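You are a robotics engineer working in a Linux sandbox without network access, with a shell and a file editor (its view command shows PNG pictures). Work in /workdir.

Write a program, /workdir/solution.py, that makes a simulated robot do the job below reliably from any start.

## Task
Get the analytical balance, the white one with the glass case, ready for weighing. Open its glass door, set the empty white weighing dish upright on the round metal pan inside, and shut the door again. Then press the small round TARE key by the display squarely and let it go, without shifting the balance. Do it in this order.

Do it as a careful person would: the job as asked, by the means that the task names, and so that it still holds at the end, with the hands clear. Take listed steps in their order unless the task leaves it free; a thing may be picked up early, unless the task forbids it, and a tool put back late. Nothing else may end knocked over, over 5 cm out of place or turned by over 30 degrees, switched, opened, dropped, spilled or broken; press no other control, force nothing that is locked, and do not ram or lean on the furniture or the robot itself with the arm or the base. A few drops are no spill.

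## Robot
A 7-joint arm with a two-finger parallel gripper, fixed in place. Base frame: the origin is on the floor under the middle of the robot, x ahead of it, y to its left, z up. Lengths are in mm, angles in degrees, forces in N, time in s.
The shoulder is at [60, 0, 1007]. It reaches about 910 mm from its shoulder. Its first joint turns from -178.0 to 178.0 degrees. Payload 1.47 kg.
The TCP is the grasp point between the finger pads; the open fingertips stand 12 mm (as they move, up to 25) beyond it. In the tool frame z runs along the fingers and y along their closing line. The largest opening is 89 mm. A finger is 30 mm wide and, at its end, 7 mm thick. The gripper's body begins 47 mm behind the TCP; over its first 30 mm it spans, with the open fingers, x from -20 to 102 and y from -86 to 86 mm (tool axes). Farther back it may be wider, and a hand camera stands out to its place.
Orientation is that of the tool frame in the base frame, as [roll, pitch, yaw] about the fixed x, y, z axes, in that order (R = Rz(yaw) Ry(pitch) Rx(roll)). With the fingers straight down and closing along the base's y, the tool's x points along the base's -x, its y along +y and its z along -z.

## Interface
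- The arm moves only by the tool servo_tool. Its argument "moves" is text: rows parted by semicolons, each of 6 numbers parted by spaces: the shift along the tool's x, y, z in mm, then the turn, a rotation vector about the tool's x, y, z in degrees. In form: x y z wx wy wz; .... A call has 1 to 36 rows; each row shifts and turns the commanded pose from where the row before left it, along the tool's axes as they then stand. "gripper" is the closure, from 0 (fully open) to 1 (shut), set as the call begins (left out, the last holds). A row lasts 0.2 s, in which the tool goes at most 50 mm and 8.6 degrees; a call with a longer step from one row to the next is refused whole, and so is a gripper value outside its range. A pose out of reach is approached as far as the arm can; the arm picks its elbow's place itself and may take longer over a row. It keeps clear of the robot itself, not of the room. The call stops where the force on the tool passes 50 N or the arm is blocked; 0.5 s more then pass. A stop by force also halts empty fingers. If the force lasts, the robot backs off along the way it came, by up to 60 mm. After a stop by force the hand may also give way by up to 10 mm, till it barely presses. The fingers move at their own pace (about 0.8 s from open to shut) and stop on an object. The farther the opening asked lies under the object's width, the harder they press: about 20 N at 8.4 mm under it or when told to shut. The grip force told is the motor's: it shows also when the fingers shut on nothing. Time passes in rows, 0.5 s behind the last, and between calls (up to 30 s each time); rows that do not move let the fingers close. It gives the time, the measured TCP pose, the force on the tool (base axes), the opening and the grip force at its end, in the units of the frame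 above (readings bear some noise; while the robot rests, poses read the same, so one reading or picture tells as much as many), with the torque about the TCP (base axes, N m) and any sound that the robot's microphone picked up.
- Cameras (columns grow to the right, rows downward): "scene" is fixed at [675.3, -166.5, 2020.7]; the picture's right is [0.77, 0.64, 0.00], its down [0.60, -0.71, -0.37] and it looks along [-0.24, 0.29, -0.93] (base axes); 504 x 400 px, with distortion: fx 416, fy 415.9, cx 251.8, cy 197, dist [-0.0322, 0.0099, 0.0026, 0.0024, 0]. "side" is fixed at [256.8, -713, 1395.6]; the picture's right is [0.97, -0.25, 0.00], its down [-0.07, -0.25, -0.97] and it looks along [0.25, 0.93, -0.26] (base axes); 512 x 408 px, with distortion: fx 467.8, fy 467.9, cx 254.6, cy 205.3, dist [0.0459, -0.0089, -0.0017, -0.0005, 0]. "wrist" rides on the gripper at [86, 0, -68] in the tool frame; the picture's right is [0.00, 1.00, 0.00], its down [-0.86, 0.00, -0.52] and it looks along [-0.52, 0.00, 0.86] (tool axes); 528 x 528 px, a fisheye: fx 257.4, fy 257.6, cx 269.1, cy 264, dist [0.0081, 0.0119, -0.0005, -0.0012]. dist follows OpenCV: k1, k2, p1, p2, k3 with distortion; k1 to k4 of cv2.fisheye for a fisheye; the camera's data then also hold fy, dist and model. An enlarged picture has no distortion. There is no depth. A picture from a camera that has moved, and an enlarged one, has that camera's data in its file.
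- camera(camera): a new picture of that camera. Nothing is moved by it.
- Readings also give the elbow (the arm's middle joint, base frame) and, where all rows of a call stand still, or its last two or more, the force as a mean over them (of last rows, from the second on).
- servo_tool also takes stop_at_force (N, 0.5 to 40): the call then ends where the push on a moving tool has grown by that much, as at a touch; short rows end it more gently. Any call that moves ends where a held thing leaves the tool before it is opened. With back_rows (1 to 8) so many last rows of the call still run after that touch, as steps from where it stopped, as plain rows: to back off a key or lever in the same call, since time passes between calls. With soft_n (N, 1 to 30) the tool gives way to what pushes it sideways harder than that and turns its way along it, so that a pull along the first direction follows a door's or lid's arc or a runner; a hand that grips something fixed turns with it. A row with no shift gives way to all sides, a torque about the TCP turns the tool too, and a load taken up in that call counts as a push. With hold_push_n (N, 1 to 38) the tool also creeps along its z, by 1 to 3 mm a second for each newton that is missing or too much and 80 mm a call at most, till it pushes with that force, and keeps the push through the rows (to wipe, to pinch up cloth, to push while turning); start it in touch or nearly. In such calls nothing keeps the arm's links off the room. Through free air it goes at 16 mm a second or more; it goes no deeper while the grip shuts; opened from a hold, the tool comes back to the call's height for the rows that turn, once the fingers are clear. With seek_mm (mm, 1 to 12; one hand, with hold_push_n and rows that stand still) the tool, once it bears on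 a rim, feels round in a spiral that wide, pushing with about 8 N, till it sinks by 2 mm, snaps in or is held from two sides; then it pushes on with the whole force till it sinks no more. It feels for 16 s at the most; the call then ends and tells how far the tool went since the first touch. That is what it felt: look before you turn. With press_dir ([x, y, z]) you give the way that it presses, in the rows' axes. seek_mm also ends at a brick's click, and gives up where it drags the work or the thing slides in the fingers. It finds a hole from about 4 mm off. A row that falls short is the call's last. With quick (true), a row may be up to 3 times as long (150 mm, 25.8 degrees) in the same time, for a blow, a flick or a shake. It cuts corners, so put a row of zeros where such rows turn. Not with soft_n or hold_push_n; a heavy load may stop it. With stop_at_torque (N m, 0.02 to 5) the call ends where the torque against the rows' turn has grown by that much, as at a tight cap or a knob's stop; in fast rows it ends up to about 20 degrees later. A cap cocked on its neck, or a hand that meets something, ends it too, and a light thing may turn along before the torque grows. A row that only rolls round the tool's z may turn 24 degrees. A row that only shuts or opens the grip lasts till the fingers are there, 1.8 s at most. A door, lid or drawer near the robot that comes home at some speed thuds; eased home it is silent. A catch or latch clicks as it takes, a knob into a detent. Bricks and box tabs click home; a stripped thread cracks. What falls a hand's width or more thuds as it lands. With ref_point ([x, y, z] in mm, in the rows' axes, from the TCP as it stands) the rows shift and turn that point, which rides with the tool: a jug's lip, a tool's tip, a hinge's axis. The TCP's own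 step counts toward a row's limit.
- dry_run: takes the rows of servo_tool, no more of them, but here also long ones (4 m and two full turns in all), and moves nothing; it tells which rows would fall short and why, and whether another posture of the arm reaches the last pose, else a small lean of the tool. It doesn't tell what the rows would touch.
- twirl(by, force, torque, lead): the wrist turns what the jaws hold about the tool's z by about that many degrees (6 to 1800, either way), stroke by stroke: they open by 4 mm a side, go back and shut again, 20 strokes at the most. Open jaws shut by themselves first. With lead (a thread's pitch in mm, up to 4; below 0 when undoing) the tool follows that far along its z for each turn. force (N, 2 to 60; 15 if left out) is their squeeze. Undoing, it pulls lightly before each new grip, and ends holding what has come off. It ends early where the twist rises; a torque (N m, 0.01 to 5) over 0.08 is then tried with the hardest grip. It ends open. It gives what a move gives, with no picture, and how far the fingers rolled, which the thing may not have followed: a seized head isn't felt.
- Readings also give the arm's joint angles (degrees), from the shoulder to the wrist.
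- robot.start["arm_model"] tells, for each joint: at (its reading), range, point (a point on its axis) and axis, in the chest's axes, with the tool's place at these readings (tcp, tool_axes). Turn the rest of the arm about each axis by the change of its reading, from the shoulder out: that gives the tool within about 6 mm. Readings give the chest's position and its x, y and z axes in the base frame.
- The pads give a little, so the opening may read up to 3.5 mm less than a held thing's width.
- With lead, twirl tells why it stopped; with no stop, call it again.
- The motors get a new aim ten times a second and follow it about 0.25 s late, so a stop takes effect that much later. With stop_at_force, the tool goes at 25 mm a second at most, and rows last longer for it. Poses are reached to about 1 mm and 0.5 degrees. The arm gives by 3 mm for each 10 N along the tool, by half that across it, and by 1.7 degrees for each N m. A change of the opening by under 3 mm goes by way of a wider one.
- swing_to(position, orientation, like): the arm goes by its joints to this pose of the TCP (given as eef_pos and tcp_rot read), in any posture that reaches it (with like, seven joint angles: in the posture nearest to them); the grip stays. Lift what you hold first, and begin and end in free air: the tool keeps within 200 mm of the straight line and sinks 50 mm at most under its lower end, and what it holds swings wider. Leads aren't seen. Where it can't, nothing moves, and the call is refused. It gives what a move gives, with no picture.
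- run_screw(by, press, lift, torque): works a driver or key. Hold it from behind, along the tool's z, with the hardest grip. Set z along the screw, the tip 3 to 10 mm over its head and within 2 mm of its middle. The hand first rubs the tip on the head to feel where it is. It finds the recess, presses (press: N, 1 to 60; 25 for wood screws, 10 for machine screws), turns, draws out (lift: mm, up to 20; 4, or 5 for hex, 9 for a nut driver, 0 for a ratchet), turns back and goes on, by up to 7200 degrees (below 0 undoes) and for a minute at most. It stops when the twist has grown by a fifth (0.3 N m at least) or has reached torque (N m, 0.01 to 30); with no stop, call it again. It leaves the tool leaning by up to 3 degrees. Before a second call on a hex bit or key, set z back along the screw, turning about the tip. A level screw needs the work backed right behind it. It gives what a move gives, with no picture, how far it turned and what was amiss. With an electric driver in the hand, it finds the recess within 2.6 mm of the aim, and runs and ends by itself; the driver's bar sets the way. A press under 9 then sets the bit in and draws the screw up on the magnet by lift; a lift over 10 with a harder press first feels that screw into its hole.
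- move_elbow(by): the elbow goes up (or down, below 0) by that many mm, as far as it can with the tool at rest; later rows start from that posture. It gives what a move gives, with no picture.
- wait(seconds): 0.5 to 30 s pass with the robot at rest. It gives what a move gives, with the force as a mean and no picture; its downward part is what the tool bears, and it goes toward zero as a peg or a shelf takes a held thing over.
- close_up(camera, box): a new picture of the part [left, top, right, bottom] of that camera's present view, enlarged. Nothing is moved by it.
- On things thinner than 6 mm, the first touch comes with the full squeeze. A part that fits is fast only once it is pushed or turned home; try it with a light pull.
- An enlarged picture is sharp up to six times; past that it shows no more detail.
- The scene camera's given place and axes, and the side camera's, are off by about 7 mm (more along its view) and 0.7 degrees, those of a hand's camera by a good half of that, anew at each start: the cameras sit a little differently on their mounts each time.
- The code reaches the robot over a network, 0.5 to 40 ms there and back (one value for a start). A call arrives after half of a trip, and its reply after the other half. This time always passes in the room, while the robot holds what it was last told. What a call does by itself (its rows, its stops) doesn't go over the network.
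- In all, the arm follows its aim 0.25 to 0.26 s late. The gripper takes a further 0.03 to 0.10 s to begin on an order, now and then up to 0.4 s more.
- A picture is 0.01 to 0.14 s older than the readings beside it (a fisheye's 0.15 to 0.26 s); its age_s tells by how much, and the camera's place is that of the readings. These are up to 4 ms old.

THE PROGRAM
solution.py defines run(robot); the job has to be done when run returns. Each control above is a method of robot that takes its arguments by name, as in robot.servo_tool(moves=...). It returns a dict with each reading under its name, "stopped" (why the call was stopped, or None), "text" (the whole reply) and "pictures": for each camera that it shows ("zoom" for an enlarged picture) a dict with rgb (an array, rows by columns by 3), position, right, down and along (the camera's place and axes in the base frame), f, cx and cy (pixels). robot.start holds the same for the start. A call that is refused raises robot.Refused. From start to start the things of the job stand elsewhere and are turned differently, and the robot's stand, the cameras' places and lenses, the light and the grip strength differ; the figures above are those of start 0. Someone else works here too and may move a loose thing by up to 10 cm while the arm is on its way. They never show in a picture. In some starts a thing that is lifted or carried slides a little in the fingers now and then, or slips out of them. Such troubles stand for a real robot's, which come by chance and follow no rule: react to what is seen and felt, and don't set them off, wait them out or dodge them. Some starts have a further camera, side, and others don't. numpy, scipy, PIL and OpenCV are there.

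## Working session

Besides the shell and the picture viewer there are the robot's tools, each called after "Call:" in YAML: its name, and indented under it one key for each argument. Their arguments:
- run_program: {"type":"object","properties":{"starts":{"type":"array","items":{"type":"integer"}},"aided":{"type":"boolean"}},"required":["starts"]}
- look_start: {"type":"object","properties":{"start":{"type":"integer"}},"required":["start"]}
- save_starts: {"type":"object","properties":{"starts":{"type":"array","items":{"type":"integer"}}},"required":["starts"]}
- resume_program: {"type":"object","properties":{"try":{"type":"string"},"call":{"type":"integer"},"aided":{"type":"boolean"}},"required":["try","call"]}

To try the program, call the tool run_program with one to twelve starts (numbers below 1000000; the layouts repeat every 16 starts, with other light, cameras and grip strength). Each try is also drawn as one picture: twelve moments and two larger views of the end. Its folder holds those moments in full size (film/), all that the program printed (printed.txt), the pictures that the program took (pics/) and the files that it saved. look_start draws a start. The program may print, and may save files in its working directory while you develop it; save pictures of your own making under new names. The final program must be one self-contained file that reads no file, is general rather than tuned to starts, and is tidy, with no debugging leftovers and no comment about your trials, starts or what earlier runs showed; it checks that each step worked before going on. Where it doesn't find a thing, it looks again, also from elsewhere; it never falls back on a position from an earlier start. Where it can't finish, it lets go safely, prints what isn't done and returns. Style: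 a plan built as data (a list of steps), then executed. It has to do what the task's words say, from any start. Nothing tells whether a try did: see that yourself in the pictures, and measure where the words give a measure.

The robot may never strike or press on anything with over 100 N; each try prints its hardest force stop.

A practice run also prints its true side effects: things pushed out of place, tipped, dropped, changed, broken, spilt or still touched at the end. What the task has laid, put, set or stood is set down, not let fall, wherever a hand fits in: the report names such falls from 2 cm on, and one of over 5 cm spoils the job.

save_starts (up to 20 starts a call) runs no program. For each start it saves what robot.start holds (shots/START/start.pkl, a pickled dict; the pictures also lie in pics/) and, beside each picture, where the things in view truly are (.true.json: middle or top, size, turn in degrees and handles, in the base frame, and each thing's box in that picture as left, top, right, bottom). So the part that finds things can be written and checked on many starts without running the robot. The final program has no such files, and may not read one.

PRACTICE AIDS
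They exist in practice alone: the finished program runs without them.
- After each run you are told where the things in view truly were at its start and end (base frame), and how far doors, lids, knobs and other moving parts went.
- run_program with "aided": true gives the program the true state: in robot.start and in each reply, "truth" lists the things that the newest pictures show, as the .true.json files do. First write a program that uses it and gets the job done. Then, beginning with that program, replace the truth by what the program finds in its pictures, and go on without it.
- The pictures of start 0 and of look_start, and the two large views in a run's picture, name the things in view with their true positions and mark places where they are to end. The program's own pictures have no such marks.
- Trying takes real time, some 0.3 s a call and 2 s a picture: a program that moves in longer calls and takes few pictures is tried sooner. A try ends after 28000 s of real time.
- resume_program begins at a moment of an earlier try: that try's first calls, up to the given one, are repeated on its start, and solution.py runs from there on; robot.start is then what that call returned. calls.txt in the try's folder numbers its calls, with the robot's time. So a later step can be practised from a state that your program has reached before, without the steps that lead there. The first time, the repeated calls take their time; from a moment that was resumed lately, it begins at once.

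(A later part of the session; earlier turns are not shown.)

```bash
cd /workdir; ls; ls src runs; cat src/a_head.py; cat src/b_arm.py
```

```text
armfit.py
core.py
devlib.py
explore1.py
explore2.py
geomfit.py
gf2.py
kin.py
mont.py
my
ov.py
pics
runs
shots
show_truth.py
solution.py
src
start0
study.py
topdown.py
vis.py
runs:
002_start3
003_start5

src:
a_head.py
b_arm.py
"""Get the analytical balance ready: open it, put the dish on the pan, shut it, press TARE.

Poses are 4x4 matrices, in mm and degrees. Work is laid out in the balance's frame: its origin
is on the bench under the middle of the pan, x points from the door into the case, z up.
"""
from collections import namedtuple

import cv2
import numpy as np
from scipy.ndimage import gaussian_filter1d, map_coordinates
from scipy.optimize import least_squares
from scipy.spatial.transform import Rotation

X, Y, Z = np.eye(3)


class Trouble(Exception):
    """A step did not work out; the text says what was seen or felt."""


# ---------------------------------------------------------------- poses

def pose(position=(0, 0, 0), turn=(0, 0, 0)):
    """A pose from a position and a rotation vector."""
    T = np.eye(4)
    T[:3, :3] = Rotation.from_rotvec(turn, degrees=True).as_matrix()
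    T[:3, 3] = position
    return T


def inverse(T):
    return np.linalg.inv(T)


def apply(T, points):
    return np.asarray(points, float) @ T[:3, :3].T + T[:3, 3]


def turn_of(T):
    return Rotation.from_matrix(T[:3, :3]).as_rotvec(degrees=True)


def hand(position, yaw, pitch):
    """Tool pose: fingers heading along yaw, dipped by pitch, closing level, camera on top."""
    level = np.eye(4)
    level[:3, :3] = np.c_[Z, -Y, X]
    return pose(position, yaw * Z) @ pose(turn=pitch * Y) @ level


def raised(T, height):
    return pose(height * Z) @ T


def densify(poses, mm, degrees):
    """Straight moves from the first pose through the others, cut into small steps."""
    steps = []
    for A, B in zip(poses, poses[1:]):
        D = inverse(A) @ B
        shift, turn = D[:3, 3], turn_of(D)
        n = int(np.ceil(max(np.linalg.norm(shift) / mm, np.linalg.norm(turn) / degrees, 1)))
        steps += [A @ pose(shift * k / n, turn * k / n) for k in range(1, n + 1)]
    return steps


# ---------------------------------------------------------------- shapes of the things

BENCH_GUESS = 900.0                          # usual bench height; the survey measures it
PAN_TOP, PAN_RADIUS = 74.0, 45.0
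PANEL = pose((-180, 0, 55.9), -18 * Y)       # x up the sloping panel, z out of it
PANEL_SPAN = (-22.1, 98.9, 102.0)            # lower edge, upper edge, half width
DISPLAY_SPAN = (32.2, 72.2, 55.0)
KEY, KEY_RADIUS = np.array([0, -50, 2.0]), 11.0
HINGE = np.array([-89.0, 96.0, 0.0])
HANDLE, HANDLE_RADIUS = np.array([-109.0, -75.0, 285.0]), 4.0
DISH_RADIUS, DISH_FOOT, DISH_HEIGHT = 39.7, 23.0, 24.0
BEAKER_RADIUS, BEAKER_FOOT, BEAKER_HEIGHT = 39.5, 27.0, 111.0

BENCH_BOX = ((-265, -3000, -900), (600, 3000, 0))
BALANCE_BOXES = (
    ((-215, -102, 0), (-160, 102, 63)), ((-160, -102, 0), (-120, 102, 76)),
    ((-120, -102, 0), (-84, 102, 87)),                                        # panel
    ((-84, -102, 0), (150, 102, 59)), ((85, -102, 0), (150, 102, 370)),       # floor, back
    ((-85, 93, 0), (85, 98, 350)), ((-85, -98, 0), (85, -93, 350)),           # side panes
    ((-88, -102, 346), (150, 102, 371)), ((-70, -80, 346), (-35, -45, 386)))  # roof, knob
DOOR_BOXES = (((-91, -100, 88), (-86, 97, 346)), ((-114, -80, 245), (-90, -70, 326)))
ROBOT_BOXES = (((5, -55, 700), (115, 55, 1010)),                              # base frame
               ((-110, 145, 700), (-50, 205, 1500)), ((-150, 100, 1490), (10, 270, 1600)))


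def door_turn(angle):
    """Carries what is fixed to the shut door to where it is at this opening angle."""
    return pose(HINGE, -angle * Z) @ pose(-HINGE)


# ---------------------------------------------------------------- the arm's model

Obstacle = namedtuple("Obstacle", "frame low high")


def gaps(centres, radii, obstacles):
    """The least distance from each set of spheres to any of the boxes."""
    least = np.full(centres.shape[:-2], np.inf)
    for frame, low, high in obstacles:
        local = (centres - frame[:3, 3]) @ frame[:3, :3]
        out = np.maximum(np.subtract(low, local), local - np.array(high))
        distance = np.linalg.norm(np.maximum(out, 0), axis=-1) + np.minimum(out.max(-1), 0)
        least = np.minimum(least, (distance - radii).min(-1))
    return least


def hand_spheres(opening):
    """Spheres (x, y, z, radius in the tool frame) that cover the gripper and its camera."""
    half = opening / 2
    spheres = [(92, 0, -80, 22), (58, 0, -108, 14), (0, 0, -145, 44)]
    for s in (-1, 1):
        spheres += [(x, s * (half + 4), 10, 5) for x in (-11, 11)]
        spheres += [(0, s * (half + 4), -12, 14), (0, s * (half + 14), -35, 15),
                    (0, s * max(half + 30, 45), -55, 12), (0, s * max(half + 15, 45), -80, 12),
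                    (0, s * 25, -72, 28), (0, s * 18, -110, 36),
                    (-42, s * 8, -88, 18), (-42, s * 8, -107, 18)]
    return np.array(spheres, float)


def hand_gap(poses, opening, obstacles):
    spheres = hand_spheres(opening)
    centres = np.array([apply(T, spheres[:, :3]) for T in poses])
    return gaps(centres, spheres[:, 3], obstacles).min()


class Chain:
    """Kinematics of the arm, for many postures (rows of joint angles) at once."""

    # Spheres about the wrist: along the forearm, along the wrist's axis, radius.
    FOREARM = np.array([(0, 20, 46), (0, -20, 45), (0, -52, 45), (-55, -50, 44), (-105, -35, 46),
                        (-165, 0, 50), (-215, 0, 48), (-270, -10, 54)], float)

    def __init__(self, start):
        model = start["arm_model"]
        chest = np.array(start["chest position"], float)
        self.zero = np.array(model["at"], float)
        self.limits = np.array(model["range"], float)
        self.points = np.array(model["point"]) + chest
        self.axes = np.array(model["axis"]) / np.linalg.norm(model["axis"], axis=1)[:, None]
        self.tool = pose(np.array(model["tcp"]) + chest)
        self.tool[:3, :3] = Rotation.from_matrix(np.array(model["tool_axes"]).T).as_matrix()

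    def forward(self, Q):
        """Tool poses, and a point and the axis of each joint."""
        T = np.tile(np.eye(4), (len(Q), 1, 1))
        points, axes = [], []
        for point, axis, angle in zip(self.points, self.axes, np.radians(Q - self.zero).T):
            points.append(T[:, :3, :3] @ point + T[:, :3, 3])
            axes.append(T[:, :3, :3] @ axis)
            joint = np.tile(np.eye(4), (len(Q), 1, 1))
            joint[:, :3, :3] = Rotation.from_rotvec(angle[:, None] * axis).as_matrix()
            joint[:, :3, 3] = point - joint[:, :3, :3] @ point
            T = T @ joint
        return T @ self.tool, np.stack(points, 1), np.stack(axes, 1)

    def jacobian(self, Q):
        """Tool poses and Jacobians, with lengths in units of 300 mm."""
        T, points, axes = self.forward(Q)
        linear = np.cross(axes, T[:, None, :3, 3] - points) / 300
        return T, np.concatenate([linear, axes], 2).transpose(0, 2, 1)

    def reach(self, Q, goal, rounds=2):
        """The least joint motion toward the goal, which is how the arm follows rows."""
        for _ in range(rounds):
            T, J = self.jacobian(Q)
            turn = Rotation.from_matrix(goal[:3, :3] @ T[:, :3, :3].transpose(0, 2, 1))
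            error = np.c_[(goal[:3, 3] - T[:, :3, 3]) / 300, turn.as_rotvec()]
            Jt = J.transpose(0, 2, 1)
            step = (Jt @ np.linalg.solve(J @ Jt + 1e-4 * np.eye(6), error[..., None]))[..., 0]
            Q = Q + np.degrees(step * np.minimum(1, 0.4 / (abs(step).max(1)[:, None] + 1e-9)))
        return Q

    def swivel(self, q, sense, count, step=8.0):
        """Postures that leave the tool where it is, as the elbow swings one way from q."""
        goal = self.forward(q[None])[0][0]
        postures, heading = [], None
        for _ in range(count):
            free = np.linalg.svd(self.jacobian(q[None])[1][0])[2][-1]
            heading = free * (sense * np.sign(free[2]) if heading is None else np.sign(free @ heading))
            q = self.reach((q + step * heading)[None], goal)[0]
            postures.append(q)
        return np.array(postures)

    def ease(self, Q, obstacles):
        """Room to spare, in mm: from the obstacles, the robot itself, joint limits, full stretch."""
        T, points, axes = self.forward(Q)
        elbow, wrist, flange = points[:, 3], points[:, 5], points[:, 6]
        along, across, ahead = axes[:, 4], axes[:, 5], T[:, :3, 2]
        links = [(wrist + a * along + b * across, r) for a, b, r in self.FOREARM]
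        links += [(flange - back * ahead, 44) for back in (0, 50, 97)]
        links += [((wrist + flange - 97 * ahead) / 2, 45)]
        outer = len(links)
        links += [(elbow + side * axes[:, 3], 55) for side in (-55, 0, 35)]
        links += [(elbow - 60 * axes[:, 3] + 80 * along, 50), ((points[:, 1] + elbow) / 2, 70)]
        centres, radii = np.stack([c for c, _ in links], 1), np.array([r for _, r in links])
        own = [Obstacle(np.eye(4), *box) for box in ROBOT_BOXES]
        limit = np.minimum(Q - self.limits[:, 0], self.limits[:, 1] - Q).min(1)
        agility = np.linalg.svd(self.jacobian(Q)[1], compute_uv=False)[:, -1]
        return np.min([gaps(centres, radii, obstacles), gaps(centres, radii, own[1:]),
                       gaps(centres[:, :outer], radii[:outer], own[:1]),
                       3 * limit - 10, 3 * (166 - Q[:, 3]), 500 * agility - 20], 0)

    def ease_along(self, Q, poses, obstacles_at):
        """The least ease on the way through the poses, and the postures at the end."""
        least = np.full(len(Q), np.inf)
        for T in densify(poses, 20, 6):
            Q = self.reach(Q, T)
            least = np.minimum(least, self.ease(Q, obstacles_at(T)))
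        return least, Q
```

```bash
cd /workdir; cat devlib.py; cat explore2.py; cat vis.py
```

```text
import numpy as np, cv2, pickle, os, time
from scipy.spatial.transform import Rotation as Rot
def pose_of(r):
    T=np.eye(4); T[:3,:3]=Rot.from_euler('xyz',r['tcp_rot'],degrees=True).as_matrix(); T[:3,3]=r['eef_pos']; return T
def frame(x,y,yaw,z=0):
    T=np.eye(4); T[:3,:3]=Rot.from_euler('z',yaw,degrees=True).as_matrix(); T[:3,3]=[x,y,z]; return T
def tool(p,yaw,pitch,roll=0):
    """tool z heads along yaw, pitched down; roll 0 = camera above"""
    R0=np.array([[0,0,1],[0,-1,0],[1,0,0]],float)
    T=np.eye(4); T[:3,:3]=Rot.from_euler('ZY',[yaw,pitch],degrees=True).as_matrix()@R0@Rot.from_euler('z',roll,degrees=True).as_matrix(); T[:3,3]=p; return T
def interp(A,B,mm=35,deg=7):
    rv=Rot.from_matrix(A[:3,:3].T@B[:3,:3]).as_rotvec()
    n=max(1,int(np.ceil(max(np.linalg.norm(B[:3,3]-A[:3,3])/mm,np.degrees(np.linalg.norm(rv))/deg))))
    out=[]
    for k in range(1,n+1):
        T=np.eye(4); T[:3,:3]=A[:3,:3]@Rot.from_rotvec(rv*k/n).as_matrix(); T[:3,3]=A[:3,3]+(B[:3,3]-A[:3,3])*k/n; out.append(T)
    return out
def rows(A,path):
    o=[]
    for T in path:
        D=np.linalg.inv(A)@T; o.append(' '.join('%.3f'%v for v in [*D[:3,3],*Rot.from_matrix(D[:3,:3]).as_rotvec(degrees=True)])); A=T
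    return '; '.join(o)
def rpy(T): return [float(v) for v in Rot.from_matrix(T[:3,:3]).as_euler('xyz',degrees=True)]
def truth_frame(r):
    for t in r['truth']:
        if t['name']=='analytical balance pan': return frame(t['top'][0],t['top'][1],t['yaw'])
def truth_of(r,name):
    for t in r.get('truth',[]):
        if t['name']==name: return t
def fk(model,q):
    R=np.eye(3); t=np.zeros(3); pts=[]; axs=[]
    for a,p,at,v in zip(model['axis'],model['point'],model['at'],q):
        a=np.array(a)/np.linalg.norm(a); p=np.array(p,float)
        pts.append(R@p+t); axs.append(R@a)
        Rj=Rot.from_rotvec(a*np.radians(v-at)).as_matrix()
        t=R@(p-Rj@p)+t; R=R@Rj
    T=np.eye(4); T[:3,:3]=R@np.array(model['tool_axes']).T; T[:3,3]=R@model['tcp']+t
    T[2,3]+=1007; pts=np.array(pts)+[0,0,1007]
    return T,pts,np.array(axs)
class Dev:
    def __init__(s,robot):
        s.robot=robot; s.r=robot.start; s.B=None; s.n=0
    def show(s,tag):
        r=s.r; T=np.linalg.inv(s.B)@pose_of(r); F=s.B[:3,:3].T@np.array(r.get('mean force',r['force']))
        print(tag,'t',r['t'],'pos',np.round(T[:3,3],1),'F',np.round(F,1),'M',r['moment'],'open',r['opening'],r['gripper_force'],'q',r['joint angles'],'stop',r['stopped'])
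        known=('t:','eef_pos','tcp_rot','force','moment','opening','gripper_force','joint angles','elbow','chest','mean force','joints allow')
        for l in r['text'].split('\n'):
            if not l.startswith(known): print('    >>',l)
    def go(s,tag,*Ts,mm=35,deg=7,base=None,**kw):
        A=pose_of(s.r) if base is None else s.B@base; path=[]; C=A
        for T in Ts: path+=interp(C,s.B@T,mm,deg); C=s.B@T
        for i in range(0,len(path),36):
            s.r=s.robot.servo_tool(moves=rows(A,path[i:i+36]),**kw); A=path[min(i+35,len(path)-1)]
            if s.r['stopped']: break
        s.show(tag); return s.r
    def grip(s,tag,opening,n=3,**kw):
        s.r=s.robot.servo_tool(moves='; '.join(['0 0 0 0 0 0']*n),gripper=float(np.clip(1-opening/89,0,1)),**kw); s.show(tag)
    def swing(s,tag,T,like=None):
        W=s.B@T; kw={} if like is None else dict(like=like)
        s.r=s.robot.swing_to(position=[float(v) for v in W[:3,3]],orientation=rpy(W),**kw); s.show(tag)
    def look(s,*cams):
        s.r=s.robot.wait(seconds=0.5)
        for c in cams: r=s.robot.camera(camera=c)
        return r
def door(phi,T):
    H=frame(-89,96,-phi)@frame(89,-96,0); return H@T
def run(robot):
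    d=Dev(robot); r=robot.camera(camera='scene'); d.B=truth_frame(r)
    dish=np.linalg.inv(d.B)@[*truth_of(r,'weighing dish')['centre'],1]
    V=tool([-230,-60,1290],0,60); W=d.B@V
    az=np.degrees(np.arctan2(W[1,3],W[0,3]-60))
    d.swing('view',V,[float(az),-20,0,80,0,90,0]); d.look('wrist')
    d.go('v2',tool([-220,-20,1130],0,45)); d.look('wrist')
    d.go('v3',tool([-200,-120,1130],40,50)); d.look('wrist')
    d.go('v4',tool([-200,40,1130],-40,50)); d.look('wrist')
    d.go('v5',tool([-190,-75,1150],0,30)); d.look('wrist')
    G=tool([-122,-75,1192],0,55)
    d.go('pre',tool([-160,-75,1192],0,55),gripper=1-32/89); d.look('wrist')
    d.go('at',G,mm=8,stop_at_force=5); d.look('wrist','side')
    d.grip('shut',0); d.look('wrist')
    prev=0
    for a in (2,5,10,20,35,50,65,80,90,96):
        n=max(2,int((a-prev)/2.5))
        d.go('door%d'%a,*[door(x,G) for x in np.linspace(prev,a,n+1)[1:]],base=door(prev,G)); prev=a
    r=d.look('wrist','side','scene'); print(truth_of(r,'analytical balance door'))
    d.grip('open',32)
    d.go('back',door(96,tool([-160,-75,1192],0,55)))
    r=d.look('wrist','scene'); print(truth_of(r,'analytical balance door'))
    d.go('up',door(96,tool([-160,-75,1330],0,55)),tool([-260,-100,1330],0,52),gripper=0)
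    r=d.look('wrist','scene'); print(truth_of(r,'analytical balance door'))
    yaw=float(np.clip((dish[1]+215)*2,0,70))
    D=tool([dish[0],dish[1],927],yaw,52)
    Da=tool([dish[0],dish[1],1020],yaw,52)
    d.go('side',tool([min(dish[0],-200),min(dish[1],-200),1200],yaw,52))
    d.go('above',Da); d.look('wrist')
    d.go('above',tool([dish[0],dish[1],960],yaw,52)); d.look('wrist')
    d.go('down',D,mm=5,stop_at_force=4); d.look('wrist','side')
    d.grip('grip',70); d.look('wrist')
    d.go('lift',tool([dish[0],dish[1],1030],yaw,52),mm=20); r=d.look('wrist','side'); print(truth_of(r,'weighing dish'))
    d.go('front',tool([-170,dish[1],1030],yaw,52),tool([-170,0,1030],0,52),mm=25,deg=5); d.look('wrist','scene')
    d.go('in',tool([0,0,1030],0,52),mm=10,stop_at_force=5); d.look('wrist','side','scene')
    d.go('lower',tool([0,0,1006],0,52),mm=5,stop_at_force=3)
    d.go('touch',tool([0,0,999],0,52),mm=0.5,stop_at_force=2); r=d.look('wrist'); print(truth_of(r,'weighing dish'))
    d.grip('open',89); 
    d.go('up',tool([0,0,1035],0,52),mm=10); d.look('wrist')
    d.go('out',tool([-170,0,1060],0,52),mm=20); r=d.look('wrist'); print(truth_of(r,'weighing dish'))
    d.go('up',tool([-200,-60,1100],0,52),tool([-240,-100,1330],0,52),door(96,tool([-160,-75,1330],0,55)),gripper=1-32/89)
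    d.go('pre',door(96,tool([-160,-75,1192],0,55))); d.look('wrist')
    d.go('at',door(96,G),mm=8,stop_at_force=5)
    d.grip('shut',0)
    prev=96
    for a in (50,10,5,3,2,1,0,-0.5):
        n=max(2,int((prev-a)/2.5))
        d.go('door%d'%a,*[door(x,G) for x in np.linspace(prev,a,n+1)[1:]],base=door(prev,G)); prev=a
    d.grip('open',32)
    d.go('back',tool([-170,-75,1192],0,55)); r=d.look('wrist'); print(truth_of(r,'analytical balance door'))
    K=np.array([-181,-50,958]); n=np.array([-0.299,0,0.954])
    d.go('key',tool(K+n*90,0,72.6),gripper=1); d.look('wrist')
    d.go('key',tool(K+n*34,0,72.6),mm=15); d.look('wrist','side')
    for h in np.arange(27,20,-0.5):
        d.go('press%.1f'%h,tool(K+n*h,0,72.6),base=tool(K+n*(34 if h==27 else h+0.5),0,72.6)); 
        d.r=robot.wait(seconds=0.5); d.show('   ')
        if d.r['mean force'][2]>9: break
    d.go('key',tool(K+n*90,0,72.6)); d.look('wrist')
import numpy as np, cv2, json, pickle
from scipy.spatial.transform import Rotation as Rot
def load(f):
    p=json.load(open(f[:-4]+'.json')); p['rgb']=cv2.imread(f)[:,:,::-1].copy(); return p
def camT(p):
    T=np.eye(4); R=np.array([p['right'],p['down'],p['along']],float).T
    U,_,V=np.linalg.svd(R); T[:3,:3]=U@V; T[:3,3]=p['position']; return T
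def proj(p,P,T=None):
    T=camT(p) if T is None else T
    Q=(np.atleast_2d(P)-T[:3,3])@T[:3,:3]
    fx,fy=p['f'],p.get('fy',p['f']); d=p.get('dist')
    if p.get('model')=='fisheye':
        r=np.hypot(Q[:,0],Q[:,1])+1e-9; th=np.arctan2(r,Q[:,2])
        s=th*(1+d[0]*th**2+d[1]*th**4+d[2]*th**6+d[3]*th**8)/r; x,y=Q[:,0]*s,Q[:,1]*s
    else:
        z=np.maximum(Q[:,2],1e-3); x,y=Q[:,0]/z,Q[:,1]/z
        if d is not None:
            r2=x*x+y*y; k=1+d[0]*r2+d[1]*r2**2+d[4]*r2**3
            x,y=x*k+2*d[2]*x*y+d[3]*(r2+2*x*x), y*k+d[2]*(r2+2*y*y)+2*d[3]*x*y
    return np.c_[fx*x+p['cx'],fy*y+p['cy']]
def rays(p,uv,T=None):
    T=camT(p) if T is None else T
    uv=np.atleast_2d(uv).astype(float); K=np.array([[p['f'],0,p['cx']],[0,p.get('fy',p['f']),p['cy']],[0,0,1.]])
    if p.get('model')=='fisheye': n=cv2.fisheye.undistortPoints(uv[:,None],K,np.array(p['dist'],float))[:,0]
    else: n=cv2.undistortPoints(uv[:,None],K,np.array(p.get('dist',[0]*5),float))[:,0]
    d=np.c_[n,np.ones(len(n))]@T[:3,:3].T
    return T[:3,3],d/np.linalg.norm(d,axis=1)[:,None]
def onplane(p,uv,p0,n,T=None):
    o,d=rays(p,uv,T); n=np.array(n,float); return o+d*(((np.array(p0)-o)@n)/(d@n))[:,None]
```

```bash
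cd /workdir; cat geomfit.py; cat gf2.py; cat topdown.py; cat study.py; cat mont.py; nproc; free -g
```

```text
from vis import *
from scipy.optimize import least_squares
from scipy.ndimage import map_coordinates, gaussian_filter
import sys
np.set_printoptions(precision=2,suppress=True,linewidth=150)
G0=dict(tilt=17.2,pz=956.5,pu0=-23,pu1=98,pw=101.5,du0=32.3,du1=72.3,dw=55,kr=11,kh=2,ky=-50,panr=42,panx=0,hx=-109,hy=-75,hr=4,dishr=40,dishx=-15,dishy=-167)
def line(a,b,n,trim=0.08):
    a,b=np.array(a,float),np.array(b,float); s=np.linspace(trim,1-trim,n)[:,None]
    return a+(b-a)*s, np.tile((b-a)/np.linalg.norm(b-a),(n,1))
def circle(c,u,v,r,n,a0=0,a1=360):
    t=np.radians(np.linspace(a0,a1,n,endpoint=False))[:,None]
    return c+r*(np.cos(t)*u+np.sin(t)*v), -np.sin(t)*u+np.cos(t)*v
def model(g,eye):
    a=np.radians(g['tilt']); u=np.array([np.cos(a),0,np.sin(a)]); v=np.array([0,1.,0]); n=np.cross(u,v); o=np.array([-180,0,g['pz']])
    P=lambda s,t:o+u*s+v*t
    E={}
    E['d0']=line(P(g['du0'],g['dw']),P(g['du0'],-g['dw']),14); E['d1']=line(P(g['du1'],-g['dw']),P(g['du1'],g['dw']),14)
    E['dl']=line(P(g['du1'],g['dw']),P(g['du0'],g['dw']),8); E['dr']=line(P(g['du0'],-g['dw']),P(g['du1'],-g['dw']),8)
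    E['p0']=line(P(g['pu0'],g['pw']),P(g['pu0'],-g['pw']),14); E['p1']=line(P(g['pu1'],-g['pw']),P(g['pu1'],g['pw']),14)
    if eye[1]<101: E['pl']=line(P(g['pu1'],g['pw']),P(g['pu0'],g['pw']),10)
    if eye[1]>-101: E['pr']=line(P(g['pu0'],-g['pw']),P(g['pu1'],-g['pw']),10)
    if (eye-[-202,0,950])@[.954,0,.3]<0: del E['p0']
    E['key']=circle(P(0,g['ky'])+n*g['kh'],u,v,g['kr'],24)
    X,Y,Z=np.eye(3)
    az=np.degrees(np.arctan2(-eye[1],-eye[0]))
    E['pan']=circle(np.array([g['panx'],0,974]),X,Y,g['panr'],24,az-80,az+80)
    E['dish']=circle(np.array([g['dishx'],g['dishy'],924]),X,Y,g['dishr'],24)
    h=np.array([g['hx'],g['hy'],0]); w=np.cross(Z,h-eye); w/=np.linalg.norm(w)
    E['h0']=line(h+w*g['hr']+Z*1165,h+w*g['hr']+Z*1205,8); E['h1']=line(h-w*g['hr']+Z*1205,h-w*g['hr']+Z*1165,8)
    return E
def mountT(p,m):
    D=np.eye(4); D[:3,:3]=Rot.from_rotvec(m[3:6],degrees=True).as_matrix(); D[:3,3]=m[:3]; return camT(p)@D
def measure(p,T,P,D,R):
    uv=proj(p,P,T); t=proj(p,P+D*0.1,T)-uv; t/=np.linalg.norm(t,axis=1)[:,None]; n=np.c_[-t[:,1],t[:,0]]
    s=np.arange(-R,R+.01,0.25)
    prof=0
    for k in(-1.5,0,1.5):
        q=uv[:,None]+n[:,None]*s[None,:,None]+t[:,None]*k
        prof=prof+np.stack([map_coordinates(p['sm'][...,c],[q[...,1],q[...,0]],order=1,mode='nearest') for c in range(3)],-1)/3
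    g=np.linalg.norm(np.gradient(prof,0.25,axis=1),axis=2); g=gaussian_filter(g,(0,1.5))
    i=np.argmax(g*np.exp(-0.5*(s/(R*0.8))**2),axis=1); 
    for _ in range(4):
        ar=np.arange(len(i)); i=np.clip(i,1,len(s)-2); i=i+(g[ar,i+1]>g[ar,i])*1-(g[ar,i-1]>g[ar,i])*1
    i=np.clip(i,1,len(s)-2)
    a,b,c=g[ar,i-1],g[ar,i],g[ar,i+1]; off=s[i]+0.25*np.clip(0.5*(a-c)/(a-2*b+c-1e-9),-1,1)
    h,w=p['rgb'].shape[:2]
    ok=(b>4)&(abs(off)<R-0.6)&(uv[:,0]>R)&(uv[:,0]<w-R)&(uv[:,1]>R)&(uv[:,1]<h-R)&(prof.max(axis=(1,2))>100)
    if p.get('model')=='fisheye': ok&=(np.hypot(*(uv-264).T)<265)&(uv[:,1]<420)
    return uv+n*off[:,None],n,ok
def fit(files,B,G0,fixed=()):
    pics=[load(f) for f in files]
    Bi=np.linalg.inv(B)
    for p in pics: p['sm']=gaussian_filter(p['rgb'].astype(float),(0.6,0.6,0))
    names=[k for k in G0 if k not in fixed]
    x=np.r_[[G0[k] for k in names],np.zeros(8)]
    def unpack(x): return {**G0,**dict(zip(names,x))},x[len(names):]
    for R in (9,7,5,4,3,2.5,2.5):
        g,m=unpack(x); obs=[]
        for p in pics:
            T=Bi@mountT(p,m); eye=T[:3,3]; o={}
            for k,(P,D) in model(g,eye).items(): o[k]=measure(p,T,P,D,R*(1.8 if 'model' not in p else 1))
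            obs.append((eye,o))
        def res(x,split=False):
            g,m=unpack(x); out=[];lab=[]
            for j,(p,(eye,o)) in enumerate(zip(pics,obs)):
                T=Bi@mountT(p,m)
                for k,(P,D) in model(g,eye).items():
                    if k not in o: continue
                    q,n,ok=o[k]; uv=proj(p,P,T)
                    out.append((((uv-q)*n).sum(1))[ok]); lab.append((j,k))
            if split: return out,lab
            return np.concatenate(out+[(x[:len(names)]-[G0[k] for k in names])/10])
        x=least_squares(res,x,loss='cauchy',f_scale=R/6).x
    g,m=unpack(x); print({k:round(float(v),2) for k,v in g.items()}); print('mount',m)
    out,lab=res(x,True)
    for j in range(len(pics)): print(files[j][-14:],' '.join('%s:%d/%.2f'%(k,len(r),np.median(r)) for r,(jj,k) in zip(out,lab) if jj==j and len(r)))
    ims=[]
    for p in pics:
        im=cv2.resize(p['rgb'][:,:,::-1],None,fx=2,fy=2); T=Bi@mountT(p,m)
        for k,(P,D) in model(g,T[:3,3]).items():
            for q in proj(p,P,T):
                if abs(q).max()<2000: cv2.circle(im,tuple(int(v) for v in (q*2+0.5)*16),24,(0,0,255),-1,cv2.LINE_AA,4)
        ims.append(im)
    return g,m,ims
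if __name__=='__main__':
    from devlib import frame; from mont import mont
    P='runs/002_start3/pics/'
    files=[P+f+'.png' for f in '000_wrist 007_wrist 011_wrist 015_wrist 020_wrist 024_wrist 009_zoom 013_zoom 017_zoom 022_zoom 026_zoom'.split()]
    g,m,ims=fit(files,frame(620,100,0),G0,fixed=('panx',))
    cv2.imwrite('my/m.png',mont([ims[i] for i in (2,3,4,6,8,10)],3,(600,600)))
from geomfit import *
from devlib import frame; from mont import mont
P='runs/003_start5/pics/'
files=[P+f+'_wrist.png' for f in '000 004 008 011 015 018 022'.split()]
G=dict(G0,dishx=-170,dishy=-370)
g,m,ims=fit(files,frame(620,-200,0),G,fixed=('panx',))
cv2.imwrite('my/m.png',mont([ims[i] for i in (1,2,3,4,5,6)],3,(600,600)))
from vis import *; from devlib import *; from mont import mont; import glob
def truth(s):
    T={}
    for f in glob.glob(f'shots/{s%16}/pics/*.true.json'):
        for t in json.load(open(f))['things']: T[t['name']]=t
    p=T['analytical balance pan']; return frame(p['top'][0],p['top'][1],p['yaw']),T
if __name__=='__main__':
    ims=[]
    for s in range(16):
        B,T=truth(s); Bi=np.linalg.inv(B)
        print(s,'shoulder',(Bi@[60,0,0,1])[:2].round(),{k:(Bi@[*t['centre'],1])[:3].round().tolist() for k,t in T.items() if 'balance' not in k})
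        if s>=16: continue
        p=load(f'shots/{s}/pics/000_scene.png')
        xs=np.arange(400,-400,-2.5); ys=np.arange(300,-850,-2.5); Y,X=np.meshgrid(ys,xs)
        P=np.c_[X.ravel(),Y.ravel(),np.full(X.size,900),np.ones(X.size)]@B.T
        uv=proj(p,P[:,:3]).reshape(*X.shape,2).astype(np.float32)
        im=cv2.remap(p['rgb'][:,:,::-1],uv[...,0],uv[...,1],cv2.INTER_CUBIC)
        for x in range(-300,400,100):
            for y in range(-800,300,100): cv2.circle(im,(int((300-y)/2.5),int((400-x)/2.5)),2 if x and y else 3,(0,0,255) if x and y else (255,0,0),-1)
        ims.append(im)
    cv2.imwrite('my/m.png',mont(ims,4,labels=range(16)))
from core import *; import pickle,time
from topdown import truth
np.set_printoptions(precision=0,suppress=True,linewidth=220)
def obst(B,phi):
    return [Obstacle(B,*b) for b in BALANCE_BOXES+(BENCH_BOX,)]+[Obstacle(B@door_turn(phi),*b) for b in DOOR_BOXES]
for s in (5,9,6,4,3,2,0):
    st=pickle.load(open(f'shots/{s}/start.pkl','rb')); ch=Chain(st); B,T=truth(s); B=raised(B,900)
    for yaw,pitch in ((0,52),(0,56),(0,46),(6,52)):
        G=B@hand((0,0,100),yaw,pitch); az=np.degrees(np.arctan2(G[1,3],G[0,3]-60))
        q=ch.reach(np.array([[az,0,0,110,0,40,0.]]),G,30)[0]
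        Q=np.r_[ch.swivel(q,-1,25)[::-1],[q],ch.swivel(q,1,25)]
        O=obst(B,98)
        e0=ch.ease(Q,O)
        e,Q1=ch.ease_along(Q,[G,raised(G,25),B@hand((-170,0,125),yaw,pitch)],lambda T:O)
        print(s,yaw,pitch,e[::2],'best',Q[e.argmax()],e.max().round(),Q1[e.argmax()])
import sys,cv2,numpy as np
def mont(ims,cols,cell=None,labels=None):
    if cell is None: cell=(max(i.shape[1] for i in ims),max(i.shape[0] for i in ims))
    rows=(len(ims)+cols-1)//cols
    M=np.zeros((rows*cell[1],cols*cell[0],3),np.uint8)
    for k,im in enumerate(ims):
        s=min(cell[0]/im.shape[1],cell[1]/im.shape[0])
        im=cv2.resize(im,(int(im.shape[1]*s),int(im.shape[0]*s)),interpolation=cv2.INTER_AREA if s<1 else cv2.INTER_CUBIC)
        r,c=divmod(k,cols)
        M[r*cell[1]:r*cell[1]+im.shape[0],c*cell[0]:c*cell[0]+im.shape[1]]=im
        if labels: cv2.putText(M,str(labels[k]),(c*cell[0]+4,r*cell[1]+18),0,0.6,(0,0,255),2)
    return M
if __name__=='__main__':
    out,cols,w,h=sys.argv[1],*map(int,sys.argv[2:5])
    fs=sys.argv[5:]
    cv2.imwrite(out,mont([cv2.imread(f) for f in fs],cols,(w,h),[f.split('/')[1]+' '+f.split('/')[-1][:-4] if '/' in f else f for f in fs]))
2
               total        used        free      shared  buff/cache   available
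Mem:               3           0           3           0           0           3
Swap:              0           0           0
```

```bash
cd /workdir; python3 mont.py my/m.png 4 400 400 $(for s in 0 1 2 3 4 5 6 7 8 9 10 11 12 13 14 15; do echo shots/$s/pics/000_scene.png; done); python3 mont.py my/m2.png 4 400 400 runs/003_start5/pics/{000,004,008,011,015,018,022,045,051,056,062,065,068,073,077,081}_wrist.png; ls runs/003_start5/pics; python3 topdown.py >/dev/null; cp my/m.png my/td.png;  python3 mont.py my/m.png 4 400 320 $(for s in 0 1 2 3 4 5 6 7 8 9 10 11 12 13 14 15; do echo shots/$s/pics/000_scene.png; done)
```

```text
000_scene.json
000_scene.png
000_side.json
000_side.png
000_wrist.json
000_wrist.png
001_scene.json
001_scene.png
004_wrist.json
004_wrist.png
008_wrist.json
008_wrist.png
011_wrist.json
011_wrist.png
015_wrist.json
015_wrist.png
018_wrist.json
018_wrist.png
022_wrist.json
022_wrist.png
025_wrist.json
025_wrist.png
026_side.json
026_side.png
030_wrist.json
030_wrist.png
045_wrist.json
045_wrist.png
046_side.json
046_side.png
047_scene.json
047_scene.png
051_wrist.json
051_wrist.png
052_scene.json
052_scene.png
056_wrist.json
056_wrist.png
057_scene.json
057_scene.png
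062_wrist.json
062_wrist.png
065_wrist.json
065_wrist.png
068_wrist.json
068_wrist.png
069_side.json
069_side.png
073_wrist.json
073_wrist.png
077_wrist.json
077_wrist.png
078_side.json
078_side.png
081_wrist.json
081_wrist.png
082_scene.json
082_scene.png
086_wrist.json
086_wrist.png
087_side.json
087_side.png
088_scene.json
088_scene.png
093_wrist.json
093_wrist.png
098_wrist.json
098_wrist.png
101_wrist.json
101_wrist.png
106_wrist.json
106_wrist.png
123_wrist.json
123_wrist.png
126_wrist.json
126_wrist.png
130_wrist.json
130_wrist.png
131_side.json
131_side.png
165_wrist.json
165_wrist.png
```

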